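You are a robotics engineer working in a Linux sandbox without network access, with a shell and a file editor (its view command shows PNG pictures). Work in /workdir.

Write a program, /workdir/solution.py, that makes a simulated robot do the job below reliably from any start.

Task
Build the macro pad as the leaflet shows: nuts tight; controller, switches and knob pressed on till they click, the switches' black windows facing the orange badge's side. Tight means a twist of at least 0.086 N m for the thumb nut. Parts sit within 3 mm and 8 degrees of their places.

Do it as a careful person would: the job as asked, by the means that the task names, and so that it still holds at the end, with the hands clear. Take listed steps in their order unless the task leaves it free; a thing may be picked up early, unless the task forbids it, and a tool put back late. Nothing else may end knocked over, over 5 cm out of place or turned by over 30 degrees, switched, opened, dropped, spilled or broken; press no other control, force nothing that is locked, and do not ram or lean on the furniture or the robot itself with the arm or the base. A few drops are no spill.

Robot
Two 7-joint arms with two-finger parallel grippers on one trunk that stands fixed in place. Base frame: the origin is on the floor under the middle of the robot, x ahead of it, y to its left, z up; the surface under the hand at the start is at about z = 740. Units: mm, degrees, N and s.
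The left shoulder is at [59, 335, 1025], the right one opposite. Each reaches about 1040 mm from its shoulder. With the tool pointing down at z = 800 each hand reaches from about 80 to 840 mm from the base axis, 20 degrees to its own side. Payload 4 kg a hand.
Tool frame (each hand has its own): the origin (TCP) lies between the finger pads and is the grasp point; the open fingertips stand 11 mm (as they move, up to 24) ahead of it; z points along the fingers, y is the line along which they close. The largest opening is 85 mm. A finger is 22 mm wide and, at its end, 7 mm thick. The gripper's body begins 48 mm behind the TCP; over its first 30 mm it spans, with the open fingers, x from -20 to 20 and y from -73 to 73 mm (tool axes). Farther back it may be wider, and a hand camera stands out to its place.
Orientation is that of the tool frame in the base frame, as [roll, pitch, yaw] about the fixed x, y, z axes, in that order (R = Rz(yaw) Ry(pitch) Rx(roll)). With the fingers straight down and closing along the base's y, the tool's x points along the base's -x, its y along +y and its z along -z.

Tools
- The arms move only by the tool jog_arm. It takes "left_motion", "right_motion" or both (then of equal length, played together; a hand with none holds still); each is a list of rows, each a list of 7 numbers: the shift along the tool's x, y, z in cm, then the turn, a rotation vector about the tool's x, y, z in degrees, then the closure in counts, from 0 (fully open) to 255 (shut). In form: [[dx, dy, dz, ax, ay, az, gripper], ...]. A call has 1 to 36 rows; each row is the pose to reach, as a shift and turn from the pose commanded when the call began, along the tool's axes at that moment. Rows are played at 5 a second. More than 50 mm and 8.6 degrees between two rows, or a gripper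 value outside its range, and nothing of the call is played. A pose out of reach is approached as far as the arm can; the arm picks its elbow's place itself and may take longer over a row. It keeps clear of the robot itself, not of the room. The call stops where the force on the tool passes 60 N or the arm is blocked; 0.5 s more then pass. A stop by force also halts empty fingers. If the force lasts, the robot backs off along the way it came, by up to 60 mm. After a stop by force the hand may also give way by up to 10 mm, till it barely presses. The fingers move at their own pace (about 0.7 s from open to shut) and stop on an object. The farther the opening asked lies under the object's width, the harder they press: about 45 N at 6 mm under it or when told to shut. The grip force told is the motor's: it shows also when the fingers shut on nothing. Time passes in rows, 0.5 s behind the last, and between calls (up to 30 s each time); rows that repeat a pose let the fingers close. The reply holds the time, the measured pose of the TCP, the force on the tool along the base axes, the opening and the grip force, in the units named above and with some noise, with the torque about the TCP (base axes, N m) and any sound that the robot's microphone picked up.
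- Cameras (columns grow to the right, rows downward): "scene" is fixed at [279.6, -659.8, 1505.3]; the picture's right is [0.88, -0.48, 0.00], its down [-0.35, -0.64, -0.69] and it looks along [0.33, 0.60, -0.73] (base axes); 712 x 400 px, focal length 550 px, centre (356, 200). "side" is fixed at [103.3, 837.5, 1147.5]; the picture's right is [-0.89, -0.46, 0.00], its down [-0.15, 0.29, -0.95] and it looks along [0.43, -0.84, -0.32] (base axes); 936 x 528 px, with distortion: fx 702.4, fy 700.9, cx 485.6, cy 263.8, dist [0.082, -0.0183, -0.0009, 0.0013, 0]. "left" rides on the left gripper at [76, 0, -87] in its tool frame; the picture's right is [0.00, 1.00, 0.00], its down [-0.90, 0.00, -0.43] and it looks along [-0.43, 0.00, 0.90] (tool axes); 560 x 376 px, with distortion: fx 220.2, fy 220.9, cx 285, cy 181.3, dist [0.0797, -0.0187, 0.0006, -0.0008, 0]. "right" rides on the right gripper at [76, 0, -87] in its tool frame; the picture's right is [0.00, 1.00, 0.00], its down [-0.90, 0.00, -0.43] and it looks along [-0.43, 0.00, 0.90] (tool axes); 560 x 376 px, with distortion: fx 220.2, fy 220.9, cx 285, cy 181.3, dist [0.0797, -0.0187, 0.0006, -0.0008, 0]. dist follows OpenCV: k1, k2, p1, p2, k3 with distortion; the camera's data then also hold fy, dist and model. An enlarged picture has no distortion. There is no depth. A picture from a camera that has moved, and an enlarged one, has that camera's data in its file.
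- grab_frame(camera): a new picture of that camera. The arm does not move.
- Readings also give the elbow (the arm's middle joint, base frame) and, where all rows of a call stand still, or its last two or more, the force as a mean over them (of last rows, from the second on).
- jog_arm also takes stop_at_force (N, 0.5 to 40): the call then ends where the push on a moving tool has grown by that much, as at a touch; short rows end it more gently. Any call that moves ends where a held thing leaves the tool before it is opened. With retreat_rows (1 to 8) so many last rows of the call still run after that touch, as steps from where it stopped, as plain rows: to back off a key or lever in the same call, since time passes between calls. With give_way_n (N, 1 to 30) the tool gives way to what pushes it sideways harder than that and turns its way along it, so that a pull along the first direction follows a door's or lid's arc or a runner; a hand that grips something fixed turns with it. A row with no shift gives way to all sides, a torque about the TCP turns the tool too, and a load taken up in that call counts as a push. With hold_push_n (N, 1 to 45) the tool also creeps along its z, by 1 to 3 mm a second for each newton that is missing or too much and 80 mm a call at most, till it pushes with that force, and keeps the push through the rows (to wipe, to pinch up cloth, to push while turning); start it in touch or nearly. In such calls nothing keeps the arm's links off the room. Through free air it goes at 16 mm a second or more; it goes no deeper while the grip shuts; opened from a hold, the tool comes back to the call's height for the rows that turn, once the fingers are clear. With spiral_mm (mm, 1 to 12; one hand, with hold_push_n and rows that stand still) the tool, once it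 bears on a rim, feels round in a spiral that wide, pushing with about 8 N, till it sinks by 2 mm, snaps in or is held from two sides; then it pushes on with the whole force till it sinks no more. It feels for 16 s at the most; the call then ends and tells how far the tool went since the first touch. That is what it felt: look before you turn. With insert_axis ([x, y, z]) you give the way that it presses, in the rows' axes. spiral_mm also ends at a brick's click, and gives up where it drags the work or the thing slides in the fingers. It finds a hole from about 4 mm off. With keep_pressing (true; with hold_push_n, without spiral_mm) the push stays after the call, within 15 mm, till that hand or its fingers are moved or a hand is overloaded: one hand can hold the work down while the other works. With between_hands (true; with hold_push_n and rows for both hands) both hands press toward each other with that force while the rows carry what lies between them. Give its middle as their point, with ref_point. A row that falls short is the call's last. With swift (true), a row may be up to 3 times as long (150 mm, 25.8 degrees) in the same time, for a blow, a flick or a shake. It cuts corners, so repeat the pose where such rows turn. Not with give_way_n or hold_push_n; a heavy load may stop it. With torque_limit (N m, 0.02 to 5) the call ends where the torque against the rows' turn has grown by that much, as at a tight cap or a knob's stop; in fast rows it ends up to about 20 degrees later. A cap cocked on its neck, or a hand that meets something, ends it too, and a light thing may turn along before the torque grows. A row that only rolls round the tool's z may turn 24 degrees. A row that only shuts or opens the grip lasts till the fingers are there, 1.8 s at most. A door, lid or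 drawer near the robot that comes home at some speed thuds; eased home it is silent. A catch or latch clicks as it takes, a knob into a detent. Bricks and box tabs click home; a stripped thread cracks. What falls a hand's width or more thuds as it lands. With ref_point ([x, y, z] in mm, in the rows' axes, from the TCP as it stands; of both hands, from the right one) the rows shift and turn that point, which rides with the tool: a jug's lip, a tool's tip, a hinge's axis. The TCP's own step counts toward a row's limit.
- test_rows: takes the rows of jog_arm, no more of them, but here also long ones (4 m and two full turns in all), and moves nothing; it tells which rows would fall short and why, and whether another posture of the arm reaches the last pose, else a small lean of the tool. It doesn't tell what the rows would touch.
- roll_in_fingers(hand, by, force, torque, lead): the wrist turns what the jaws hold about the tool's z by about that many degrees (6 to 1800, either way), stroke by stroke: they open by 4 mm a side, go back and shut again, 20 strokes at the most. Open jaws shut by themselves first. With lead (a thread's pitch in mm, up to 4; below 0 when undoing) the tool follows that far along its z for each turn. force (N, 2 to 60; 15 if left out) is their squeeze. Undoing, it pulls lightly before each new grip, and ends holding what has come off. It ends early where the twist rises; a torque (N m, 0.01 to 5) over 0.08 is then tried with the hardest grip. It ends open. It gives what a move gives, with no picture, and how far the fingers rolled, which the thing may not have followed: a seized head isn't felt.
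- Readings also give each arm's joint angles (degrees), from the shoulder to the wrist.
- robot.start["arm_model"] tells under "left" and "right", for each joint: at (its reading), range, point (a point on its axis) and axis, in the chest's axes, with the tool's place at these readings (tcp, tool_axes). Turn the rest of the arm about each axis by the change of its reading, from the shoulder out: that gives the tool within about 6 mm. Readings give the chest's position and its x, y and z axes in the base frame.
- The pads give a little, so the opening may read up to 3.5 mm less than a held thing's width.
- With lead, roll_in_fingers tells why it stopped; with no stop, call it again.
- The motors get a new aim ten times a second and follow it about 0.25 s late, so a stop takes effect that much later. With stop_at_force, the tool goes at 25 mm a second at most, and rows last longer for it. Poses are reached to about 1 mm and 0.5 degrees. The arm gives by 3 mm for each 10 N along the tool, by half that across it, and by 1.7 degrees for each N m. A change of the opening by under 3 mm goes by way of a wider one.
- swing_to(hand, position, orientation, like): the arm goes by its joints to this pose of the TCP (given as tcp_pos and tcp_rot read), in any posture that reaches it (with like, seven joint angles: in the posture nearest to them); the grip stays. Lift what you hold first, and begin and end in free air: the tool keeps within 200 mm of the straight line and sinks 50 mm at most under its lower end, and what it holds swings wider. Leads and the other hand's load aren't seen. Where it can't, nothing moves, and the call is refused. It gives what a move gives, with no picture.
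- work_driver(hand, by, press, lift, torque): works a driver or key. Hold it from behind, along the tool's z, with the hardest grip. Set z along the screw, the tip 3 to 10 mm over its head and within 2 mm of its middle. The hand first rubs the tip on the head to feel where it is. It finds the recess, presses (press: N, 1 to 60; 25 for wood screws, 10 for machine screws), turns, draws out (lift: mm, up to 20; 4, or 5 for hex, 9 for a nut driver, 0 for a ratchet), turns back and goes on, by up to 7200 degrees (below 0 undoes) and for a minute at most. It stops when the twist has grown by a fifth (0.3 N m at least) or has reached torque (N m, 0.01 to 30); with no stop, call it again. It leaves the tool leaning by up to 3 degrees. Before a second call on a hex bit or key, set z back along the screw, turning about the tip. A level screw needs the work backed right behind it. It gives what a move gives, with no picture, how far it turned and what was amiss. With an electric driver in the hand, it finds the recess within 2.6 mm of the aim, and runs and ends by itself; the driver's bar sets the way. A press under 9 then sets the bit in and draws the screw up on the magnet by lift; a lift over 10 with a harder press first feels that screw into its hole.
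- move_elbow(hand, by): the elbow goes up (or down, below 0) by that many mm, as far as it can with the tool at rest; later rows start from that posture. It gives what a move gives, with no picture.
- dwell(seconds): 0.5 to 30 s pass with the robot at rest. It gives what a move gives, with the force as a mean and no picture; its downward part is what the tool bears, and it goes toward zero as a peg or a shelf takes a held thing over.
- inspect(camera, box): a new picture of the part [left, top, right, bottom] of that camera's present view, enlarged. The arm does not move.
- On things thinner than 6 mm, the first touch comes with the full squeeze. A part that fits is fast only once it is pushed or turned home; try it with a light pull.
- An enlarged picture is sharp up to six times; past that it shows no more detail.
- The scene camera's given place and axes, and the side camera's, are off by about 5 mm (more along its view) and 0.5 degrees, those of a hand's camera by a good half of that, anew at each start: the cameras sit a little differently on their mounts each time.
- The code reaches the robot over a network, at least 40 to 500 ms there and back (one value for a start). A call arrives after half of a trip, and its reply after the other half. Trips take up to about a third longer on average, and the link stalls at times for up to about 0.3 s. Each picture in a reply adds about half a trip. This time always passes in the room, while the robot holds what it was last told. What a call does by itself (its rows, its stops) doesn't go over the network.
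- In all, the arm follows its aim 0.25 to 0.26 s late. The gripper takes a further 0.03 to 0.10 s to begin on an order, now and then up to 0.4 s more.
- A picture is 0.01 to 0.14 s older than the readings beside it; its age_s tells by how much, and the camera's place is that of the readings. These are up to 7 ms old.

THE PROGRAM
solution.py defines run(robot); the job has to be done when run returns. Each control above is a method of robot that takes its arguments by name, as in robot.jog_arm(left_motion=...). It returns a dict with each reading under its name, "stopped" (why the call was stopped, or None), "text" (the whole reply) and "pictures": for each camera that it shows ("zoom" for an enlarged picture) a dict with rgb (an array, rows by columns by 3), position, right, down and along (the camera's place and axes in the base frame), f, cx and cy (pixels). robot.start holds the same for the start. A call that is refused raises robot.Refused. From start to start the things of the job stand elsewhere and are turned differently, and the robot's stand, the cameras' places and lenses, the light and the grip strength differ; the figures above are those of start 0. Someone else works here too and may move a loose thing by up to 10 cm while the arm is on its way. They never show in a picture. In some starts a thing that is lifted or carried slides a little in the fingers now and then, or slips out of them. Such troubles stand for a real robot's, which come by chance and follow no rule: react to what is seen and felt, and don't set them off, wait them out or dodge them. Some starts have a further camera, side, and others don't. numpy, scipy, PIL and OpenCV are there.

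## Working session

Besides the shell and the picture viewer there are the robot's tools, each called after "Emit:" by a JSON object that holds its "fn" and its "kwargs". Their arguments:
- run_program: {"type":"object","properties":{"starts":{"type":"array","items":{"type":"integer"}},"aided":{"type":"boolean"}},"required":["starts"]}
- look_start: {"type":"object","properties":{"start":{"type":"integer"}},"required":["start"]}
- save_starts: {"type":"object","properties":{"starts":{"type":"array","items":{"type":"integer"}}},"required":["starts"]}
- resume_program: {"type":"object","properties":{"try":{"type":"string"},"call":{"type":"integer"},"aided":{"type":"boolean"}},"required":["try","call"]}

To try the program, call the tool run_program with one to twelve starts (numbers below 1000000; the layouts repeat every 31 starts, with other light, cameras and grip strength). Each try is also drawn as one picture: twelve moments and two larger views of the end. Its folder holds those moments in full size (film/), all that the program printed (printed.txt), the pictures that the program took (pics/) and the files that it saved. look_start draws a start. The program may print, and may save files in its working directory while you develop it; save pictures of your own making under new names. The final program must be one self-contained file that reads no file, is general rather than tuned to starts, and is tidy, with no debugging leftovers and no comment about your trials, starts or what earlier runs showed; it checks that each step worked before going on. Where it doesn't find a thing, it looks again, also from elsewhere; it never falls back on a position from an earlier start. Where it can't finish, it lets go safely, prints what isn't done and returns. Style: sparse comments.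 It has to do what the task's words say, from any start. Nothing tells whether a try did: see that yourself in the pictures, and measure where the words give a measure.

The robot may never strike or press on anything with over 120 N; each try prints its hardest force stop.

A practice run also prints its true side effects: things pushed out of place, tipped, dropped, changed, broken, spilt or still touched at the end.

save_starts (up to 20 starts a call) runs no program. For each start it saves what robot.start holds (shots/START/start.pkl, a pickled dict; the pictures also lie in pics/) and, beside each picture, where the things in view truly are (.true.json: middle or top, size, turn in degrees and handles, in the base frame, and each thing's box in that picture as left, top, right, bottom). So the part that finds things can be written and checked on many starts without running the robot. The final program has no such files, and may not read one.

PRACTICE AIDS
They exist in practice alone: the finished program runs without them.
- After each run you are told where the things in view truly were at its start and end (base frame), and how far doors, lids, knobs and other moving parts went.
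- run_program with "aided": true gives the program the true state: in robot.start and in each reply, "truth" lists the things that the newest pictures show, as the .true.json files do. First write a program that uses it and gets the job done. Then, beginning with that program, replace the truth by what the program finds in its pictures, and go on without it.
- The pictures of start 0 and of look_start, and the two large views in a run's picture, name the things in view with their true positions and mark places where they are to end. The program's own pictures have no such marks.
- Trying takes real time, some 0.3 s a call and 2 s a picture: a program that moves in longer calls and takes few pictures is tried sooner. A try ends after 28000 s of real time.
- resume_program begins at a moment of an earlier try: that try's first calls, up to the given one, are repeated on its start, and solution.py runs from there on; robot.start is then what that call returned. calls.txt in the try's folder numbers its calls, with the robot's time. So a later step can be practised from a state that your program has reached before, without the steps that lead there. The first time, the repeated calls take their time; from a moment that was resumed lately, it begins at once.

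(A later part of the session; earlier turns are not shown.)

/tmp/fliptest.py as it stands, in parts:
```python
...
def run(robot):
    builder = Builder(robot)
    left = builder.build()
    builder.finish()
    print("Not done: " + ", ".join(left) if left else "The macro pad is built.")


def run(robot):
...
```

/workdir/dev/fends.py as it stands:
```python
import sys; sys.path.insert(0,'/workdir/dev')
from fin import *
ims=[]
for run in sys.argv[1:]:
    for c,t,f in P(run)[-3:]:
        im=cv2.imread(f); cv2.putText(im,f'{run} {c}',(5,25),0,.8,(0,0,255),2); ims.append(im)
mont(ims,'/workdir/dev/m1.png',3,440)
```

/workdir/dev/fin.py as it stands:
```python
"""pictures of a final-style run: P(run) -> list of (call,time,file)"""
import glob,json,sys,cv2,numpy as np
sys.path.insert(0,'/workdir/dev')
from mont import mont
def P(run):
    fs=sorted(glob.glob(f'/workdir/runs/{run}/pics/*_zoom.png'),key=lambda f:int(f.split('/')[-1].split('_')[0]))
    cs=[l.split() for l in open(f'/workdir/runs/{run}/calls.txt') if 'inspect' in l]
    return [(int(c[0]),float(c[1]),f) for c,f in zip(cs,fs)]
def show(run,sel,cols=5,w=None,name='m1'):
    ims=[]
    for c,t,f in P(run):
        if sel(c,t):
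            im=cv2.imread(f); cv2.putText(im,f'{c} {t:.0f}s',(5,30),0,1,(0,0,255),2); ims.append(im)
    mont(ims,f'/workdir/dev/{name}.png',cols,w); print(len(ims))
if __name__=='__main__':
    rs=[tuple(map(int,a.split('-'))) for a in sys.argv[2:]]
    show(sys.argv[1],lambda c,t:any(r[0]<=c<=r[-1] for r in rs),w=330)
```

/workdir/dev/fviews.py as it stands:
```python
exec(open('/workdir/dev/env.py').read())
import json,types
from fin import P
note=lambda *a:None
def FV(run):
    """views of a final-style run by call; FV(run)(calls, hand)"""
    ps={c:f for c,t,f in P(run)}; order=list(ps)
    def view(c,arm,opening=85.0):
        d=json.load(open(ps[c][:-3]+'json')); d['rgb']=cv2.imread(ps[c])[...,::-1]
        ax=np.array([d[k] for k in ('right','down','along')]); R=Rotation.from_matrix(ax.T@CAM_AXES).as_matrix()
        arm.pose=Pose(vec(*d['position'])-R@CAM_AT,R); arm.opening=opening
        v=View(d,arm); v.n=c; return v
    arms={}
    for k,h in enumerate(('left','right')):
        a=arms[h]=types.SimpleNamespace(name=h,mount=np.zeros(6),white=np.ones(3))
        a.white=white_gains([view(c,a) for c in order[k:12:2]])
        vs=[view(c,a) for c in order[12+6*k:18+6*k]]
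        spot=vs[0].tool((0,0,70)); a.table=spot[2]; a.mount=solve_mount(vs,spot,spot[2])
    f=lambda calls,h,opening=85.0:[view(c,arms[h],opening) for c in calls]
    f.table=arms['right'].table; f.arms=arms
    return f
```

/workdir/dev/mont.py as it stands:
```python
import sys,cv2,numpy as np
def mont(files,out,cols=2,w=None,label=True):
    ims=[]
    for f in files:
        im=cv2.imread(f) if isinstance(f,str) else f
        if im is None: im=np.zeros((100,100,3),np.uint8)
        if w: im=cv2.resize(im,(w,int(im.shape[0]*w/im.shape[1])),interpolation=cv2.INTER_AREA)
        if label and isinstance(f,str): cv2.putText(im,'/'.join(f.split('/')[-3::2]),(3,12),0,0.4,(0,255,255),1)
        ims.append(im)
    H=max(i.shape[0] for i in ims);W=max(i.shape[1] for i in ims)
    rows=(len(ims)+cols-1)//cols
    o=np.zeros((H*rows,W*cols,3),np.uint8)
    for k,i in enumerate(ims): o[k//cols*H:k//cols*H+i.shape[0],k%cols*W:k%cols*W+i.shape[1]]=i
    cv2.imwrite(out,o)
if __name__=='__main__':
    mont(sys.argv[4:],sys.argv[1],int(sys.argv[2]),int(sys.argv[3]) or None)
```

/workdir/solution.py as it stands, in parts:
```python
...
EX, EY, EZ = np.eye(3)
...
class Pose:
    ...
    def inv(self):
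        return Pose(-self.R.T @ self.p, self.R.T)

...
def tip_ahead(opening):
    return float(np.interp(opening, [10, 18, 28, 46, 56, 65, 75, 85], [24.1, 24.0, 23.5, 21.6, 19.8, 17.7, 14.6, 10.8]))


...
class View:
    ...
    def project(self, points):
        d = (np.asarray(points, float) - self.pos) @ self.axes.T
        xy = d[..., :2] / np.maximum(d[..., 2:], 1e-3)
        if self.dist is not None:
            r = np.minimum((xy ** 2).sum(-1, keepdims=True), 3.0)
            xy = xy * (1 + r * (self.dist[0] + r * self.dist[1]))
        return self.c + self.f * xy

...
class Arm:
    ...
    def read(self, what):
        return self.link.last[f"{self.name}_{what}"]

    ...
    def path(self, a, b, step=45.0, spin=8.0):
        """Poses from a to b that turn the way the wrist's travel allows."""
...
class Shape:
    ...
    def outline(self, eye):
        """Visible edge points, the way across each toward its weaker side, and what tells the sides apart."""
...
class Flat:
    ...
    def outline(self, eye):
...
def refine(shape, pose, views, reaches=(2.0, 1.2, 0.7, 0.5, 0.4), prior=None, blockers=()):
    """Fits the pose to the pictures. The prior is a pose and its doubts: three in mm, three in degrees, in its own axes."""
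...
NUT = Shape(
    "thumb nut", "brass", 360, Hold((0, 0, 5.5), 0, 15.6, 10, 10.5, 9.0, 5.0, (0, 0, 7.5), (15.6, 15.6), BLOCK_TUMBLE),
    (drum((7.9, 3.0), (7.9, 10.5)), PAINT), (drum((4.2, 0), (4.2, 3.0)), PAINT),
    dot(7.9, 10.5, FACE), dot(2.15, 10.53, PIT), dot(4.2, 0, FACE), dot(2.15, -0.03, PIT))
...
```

Emit:
{"fn": "run_program", "kwargs": {"starts": [69,77]}}

```text
start 69: the program ran to its end; ended at 1409 s after 743 calls; force stops 0; side effects: none; picture: runs/050_start69/film.png
truly, at the start (base frame, mm): steel base middle [694.0, 30.0, 754.0], turned 61.0 degrees; bottom frame middle [770.0, 256.0, 754.0], turned -89.0 degrees; pad circuit board middle [572.0, 3.0, 750.0], turned 84.0 degrees; spacer frame middle [600.0, 254.0, 754.0], turned -89.0 degrees; switch plate middle [855.0, 257.0, 753.0], turned -89.0 degrees; thumb nut middle [650.0, -233.0, 749.0], turned -103.0 degrees; thumb nut middle [502.0, 120.0, 745.0], turned -152.0 degrees; thumb nut middle [356.0, -106.0, 745.0], turned -147.0 degrees; thumb nut middle [692.0, -92.0, 745.0], turned 41.0 degrees; plug-in controller middle [435.0, -6.0, 746.0], turned 155.0 degrees; pad switch middle [688.0, -247.0, 751.0], turned 52.0 degrees; pad switch middle [717.0, -145.0, 751.0], turned 98.0 degrees; pad switch middle [494.0, -61.0, 747.0], turned -180.0 degrees; pad switch middle [503.0, -206.0, 755.0], turned 81.0 degrees; pad switch middle [643.0, -159.0, 751.0], turned 6.0 degrees; pad switch middle [479.0, 74.0, 747.0], turned -35.0 degrees
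truly, at the end (base frame, mm): steel base middle [411.0, 102.0, 754.0], turned 61.0 degrees; bottom frame middle [411.0, 101.0, 752.0], turned 61.0 degrees; pad circuit board middle [411.0, 101.0, 765.0], turned 61.0 degrees; spacer frame middle [411.0, 101.0, 758.0], turned 61.0 degrees; switch plate middle [411.0, 101.0, 761.0], turned 61.0 degrees; thumb nut middle [438.0, 181.0, 767.0], turned -156.0 degrees; thumb nut middle [464.0, 166.0, 767.0], turned 177.0 degrees; thumb nut middle [355.0, 39.0, 767.0], turned -91.0 degrees; thumb nut middle [388.0, 21.0, 767.0], turned -16.0 degrees; plug-in controller middle [376.0, 51.0, 767.0], turned 61.0 degrees; pad switch middle [419.0, 97.0, 761.0], turned 61.0 degrees; pad switch middle [384.0, 73.0, 761.0], turned 62.0 degrees; pad switch middle [394.0, 89.0, 761.0], turned 61.0 degrees; pad switch middle [410.0, 80.0, 761.0], turned 61.0 degrees; pad switch middle [421.0, 139.0, 761.0], turned 61.0 degrees; pad switch middle [401.0, 63.0, 761.0], turned 61.0 degrees
thumb nut 4: the thumb nut slipped out of the fingers
The macro pad is built.

start 77: the program ran to its end; ended at 1108 s after 698 calls; force stops 1, the hardest at 139 N; side effects: mp nut on the floor; picture: runs/050_start77/film.png
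truly, at the start (base frame, mm): steel base middle [543.0, -2.0, 754.0], turned -85.0 degrees; bottom frame middle [602.0, 245.0, 754.0], turned -87.0 degrees; pad circuit board middle [360.0, 125.0, 750.0], turned 101.0 degrees; spacer frame middle [432.0, 237.0, 754.0], turned -87.0 degrees; switch plate middle [687.0, 250.0, 753.0], turned -87.0 degrees; thumb nut middle [437.0, 14.0, 745.0], turned 32.0 degrees; thumb nut middle [663.0, -95.0, 745.0], turned 100.0 degrees; thumb nut middle [721.0, -135.0, 749.0], turned 128.0 degrees; thumb nut middle [750.0, -356.0, 745.0], turned 99.0 degrees; plug-in controller middle [441.0, 84.0, 746.0], turned -111.0 degrees; pad switch middle [619.0, -89.0, 747.0], turned 149.0 degrees; pad switch middle [463.0, -179.0, 747.0], turned -60.0 degrees; pad switch middle [378.0, -41.0, 747.0], turned -126.0 degrees; pad switch middle [611.0, -17.0, 747.0], turned 67.0 degrees; pad switch middle [501.0, -257.0, 755.0], turned -117.0 degrees; pad switch middle [447.0, -245.0, 747.0], turned 141.0 degrees
truly, at the end (base frame, mm): steel base middle [880.0, 315.0, 754.0], turned -59.0 degrees; bottom frame middle [365.0, -177.0, 748.0], turned 122.0 degrees; pad circuit board middle [435.0, -175.0, 746.0], turned 97.0 degrees; spacer frame middle [431.0, -129.0, 743.0], turned 88.0 degrees; switch plate middle [453.0, -109.0, 741.0], turned 25.0 degrees; thumb nut middle [854.0, 395.0, 767.0], turned -7.0 degrees; thumb nut middle [-351.0, 1736.0, 8.0], turned -93.0 degrees; thumb nut middle [721.0, -135.0, 749.0], turned 128.0 degrees; thumb nut middle [750.0, -356.0, 745.0], turned 99.0 degrees; plug-in controller middle [441.0, 84.0, 746.0], turned -111.0 degrees; pad switch middle [619.0, -89.0, 747.0], turned 149.0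 degrees; pad switch middle [470.0, -208.0, 748.0], turned -56.0 degrees; pad switch middle [310.0, -4.0, 748.0], turned -118.0 degrees; pad switch middle [611.0, -17.0, 747.0], turned 67.0 degrees; pad switch middle [501.0, -257.0, 755.0], turned -117.0 degrees; pad switch middle [476.0, -463.0, 752.0], turned -36.0 degrees
thumb nut 2: the thumb nut 2 did not go into its place
thumb nut 2: the fingers did not get the thumb nut
thumb nut 2: the thumb nut 2 did not come tight
thumb nut 2: the switch plate is not where it was seen
thumb nut 2: the switch plate is not where it was seen
thumb nut 2: the switch plate is not where it was seen
thumb nut 2: the switch plate is not where it was seen
thumb nut 2: the switch plate is not where it was seen
thumb nut 2: the switch plate is not where it was seen
thumb nut 2: the switch plate is not where it was seen
thumb nut 2: the switch plate is not where it was seen
thumb nut 2: the switch plate is not where it was seen
Not done: thumb nut 2, thumb nut 3, thumb nut 4, controller, green switch 1, green switch 2, yellow switch 1, yellow switch 2, yellow switch 3, yellow switch 4, yellow switch 5, yellow switch 6, yellow switch 7, yellow switch 8, knob, final check
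```

```bash
cd /workdir && python3 dev/fends.py 050_start69 && cp dev/m1.png dev/m2.png; python3 - <<'E'
r='050_start77'
raw=[l.strip() for l in open(f'runs/{r}/calls.txt') if l[0].isdigit()]
L=[l.split() for l in raw]
t=[float(l[1]) for l in L]; d=[0]+[round(b-a,1) for a,b in zip(t,t[1:])]
print([x for x in raw if len(x.split())>4][:5])
i=0;last=0
while i<len(L):
    j=i
    while j<len(L) and L[j][3]=='jog_arm': j+=1
    if j-i>5 and i>190: print('  ',L[i][0],t[i],d[i:j]); last=j
    i=j+1
import subprocess
subprocess.run(['python3','dev/fin.py',r,f'{last-175}-{last+6}'])
E
```

```text
48
[]
   233 360.3 [4.1, 2.2, 1.2, 1.6, 1.2, 2.8]
   241 371.9 [1.7, 1.4, 1.3, 2.2, 1.2, 11.2, 11.6, 11.4, 11.6, 11.9, 11.6, 11.8, 10.5, 1.6, 4.4, 1.5, 1.4, 5.6, 2.2, 1.4, 1.2, 2.2, 1.4, 2.1, 1.1, 2.5]
   277 513.8 [1.5, 1.3, 1.5, 1.9, 1.1, 1.0, 1.5, 1.7, 1.0, 1.8]
   289 529.0 [1.6, 1.4, 1.2, 1.2, 1.2, 1.2, 1.4, 1.8, 1.0, 1.3, 1.2, 1.2, 1.2, 1.3, 1.5, 1.9, 1.0, 1.8]
   309 554.4 [1.8, 1.1, 1.3, 1.2, 1.2, 1.2, 1.3, 1.8, 1.1, 1.2, 1.2, 1.2, 1.4, 1.9, 1.7, 2.8, 1.9, 1.4, 1.2, 3.9, 1.1, 2.8]
   359 627.7 [4.8, 2.2, 1.2, 1.9, 1.4, 1.0, 3.2, 1.0, 2.9]
   403 692.0 [1.6, 1.4, 1.2, 1.2, 1.2, 1.1, 1.7, 1.2, 10.5, 1.5, 1.0, 3.0, 1.5, 2.1, 1.0, 3.2, 1.0, 2.9]
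```

View /workdir/dev/m1.png

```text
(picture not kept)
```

View /workdir/runs/050_start77/film.png

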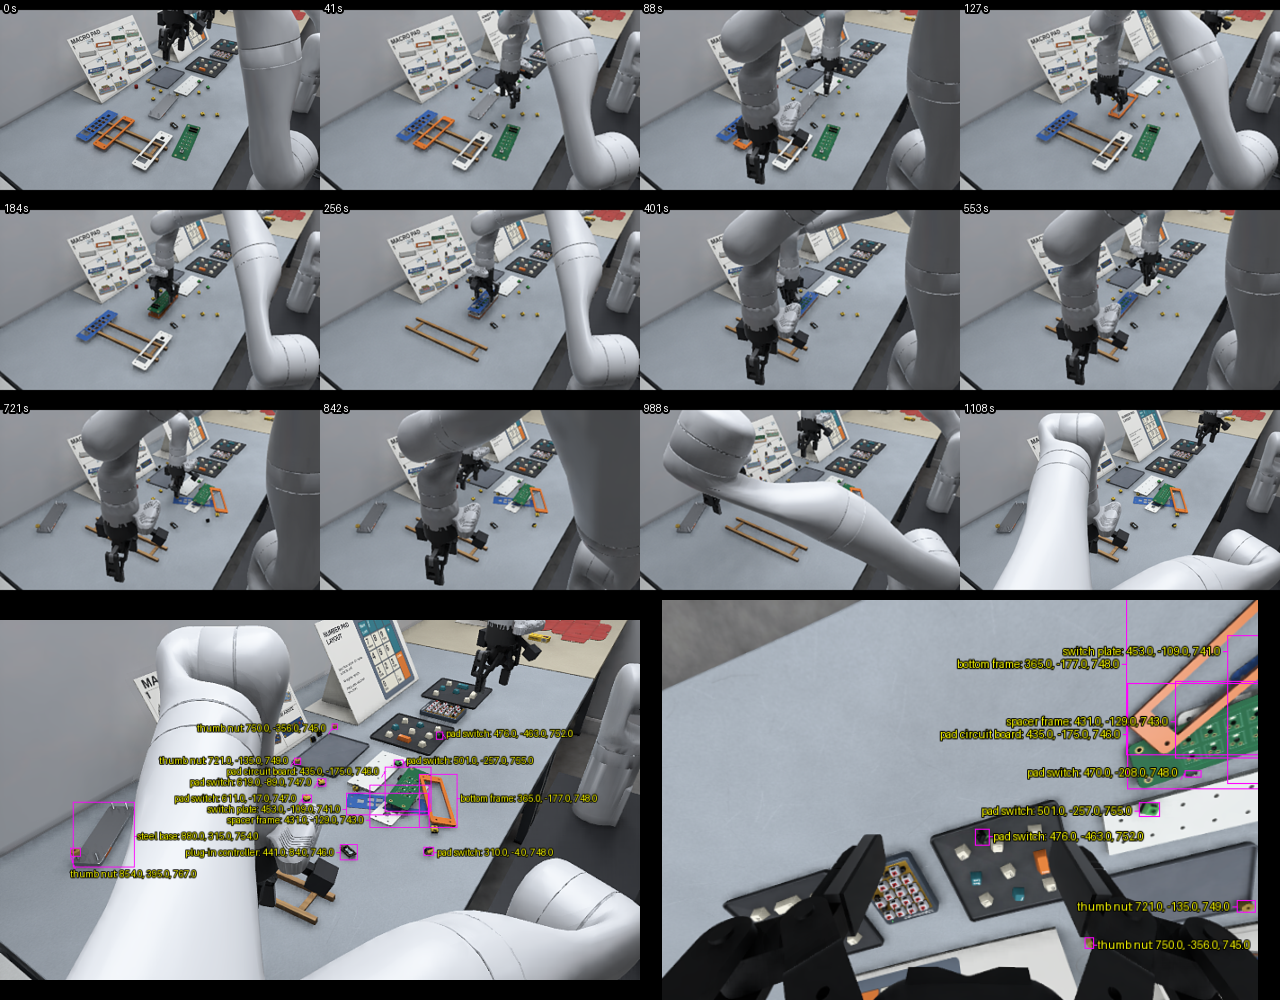

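View /workdir/dev/m2.png

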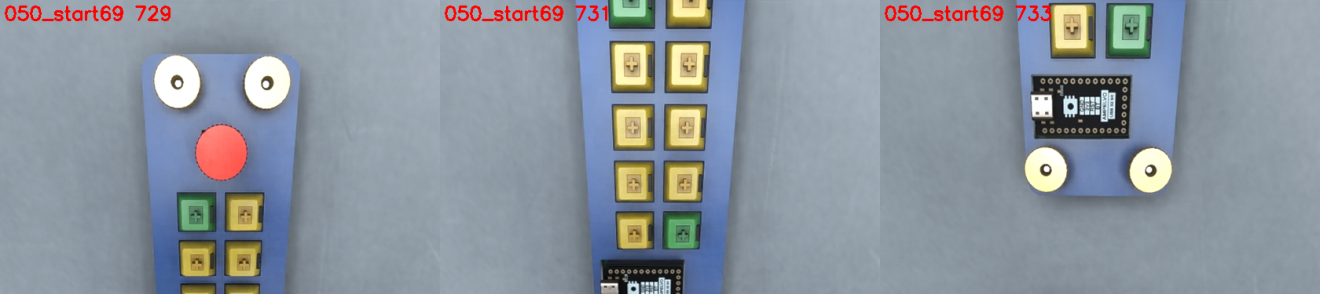

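```bash
cd /workdir && cat > /tmp/n77.py <<'E'
import sys; sys.path.insert(0,'/workdir/dev')
exec(open('/workdir/dev/fviews.py').read())
F=FV('050_start77'); ims=[]
for c in (275,287,307,401):
    v=F([c],'right',15.8)[0]; tool=v.tool
    guess=Pose(tool((0,0,tip_ahead(15.6)))-EZ*5.5)
    pose,score=refine(NUT,guess,[v],(2.5,1.5,1.0,0.6,0.4),(guess,(1.5,1.5,0.3,3,3,0.1)))
    print(c,'held',(tool.inv()(pose.p)-tool.inv()(guess.p)).round(2),'tilt',round(pose.tilt,1),'score',round(score,2))
    im=np.ascontiguousarray(np.clip(v.rgb,0,255).astype(np.uint8)[...,::-1])
    for u in v.project(pose(NUT.outline(pose.inv()(v.pos))[0])): cv2.circle(im,tuple(int(round(x)) for x in u),2,(0,0,255),-1)
    ims.append(cv2.resize(im,(700,470)))
cv2.imwrite('/workdir/dev/m3.png',np.vstack([np.hstack(ims[:2]),np.hstack(ims[2:])]))
E
OMP_NUM_THREADS=1 timeout 60 python3 /tmp/n77.py; cmp solution.py keep/final_048.py && cmp solution.py runs/050_start69/solution.py && echo same; grep -n "note(\|open(\|truth" solution.py | head
```

```text
275 held [ 2.38 -0.06  0.07] tilt 5.7 score 0.67
287 held [ 2.36 -0.15  0.08] tilt 5.8 score 0.67
307 held [ 2.32 -0.17  0.07] tilt 5.5 score 0.66
401 held [-0.06 -0.38  0.01] tilt 3.2 score 0.67
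same
```

View /workdir/dev/m3.png

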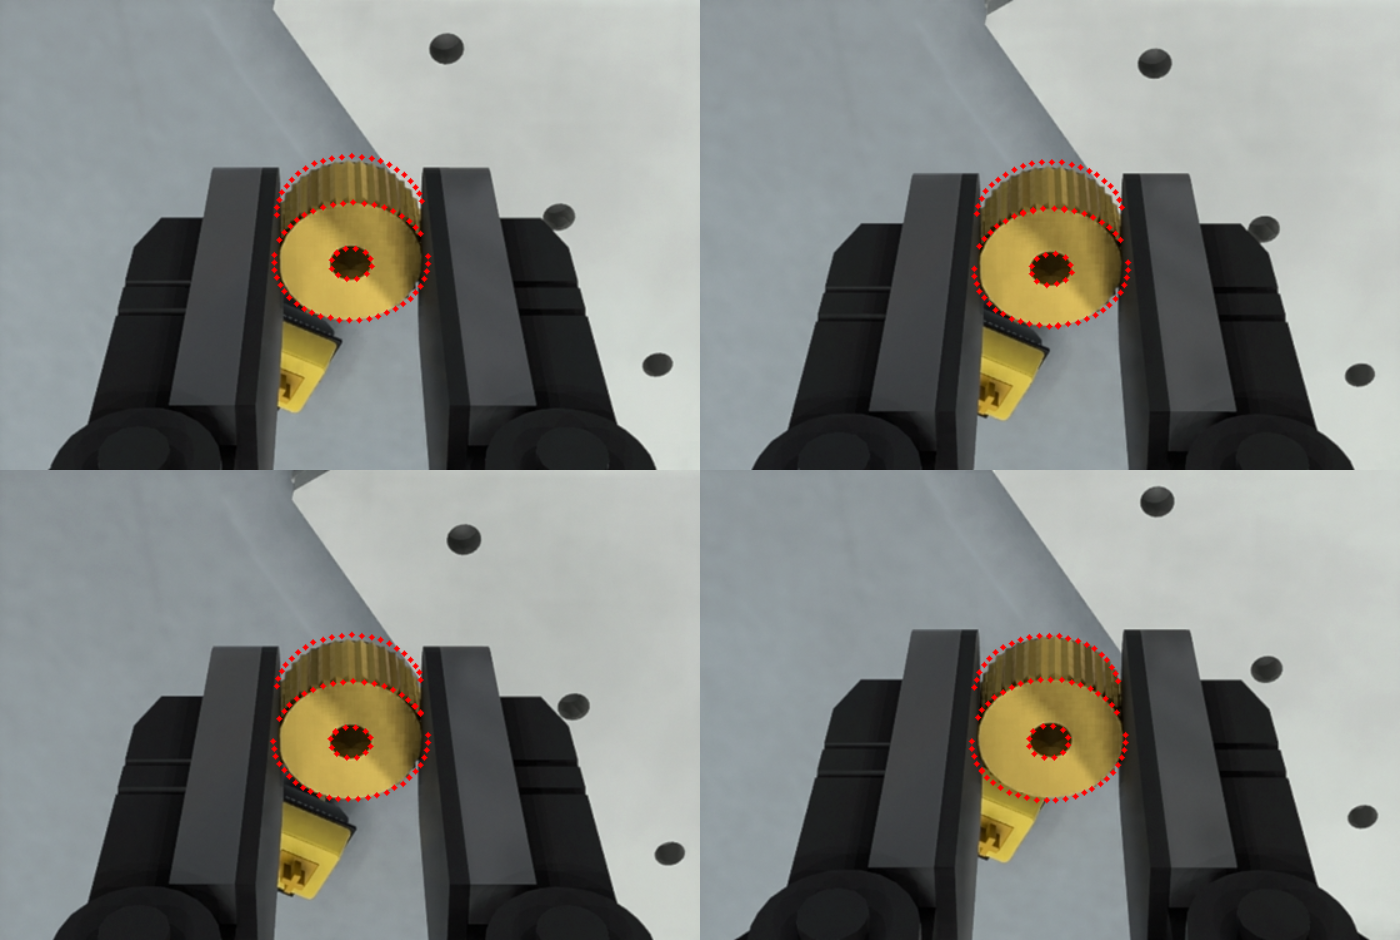

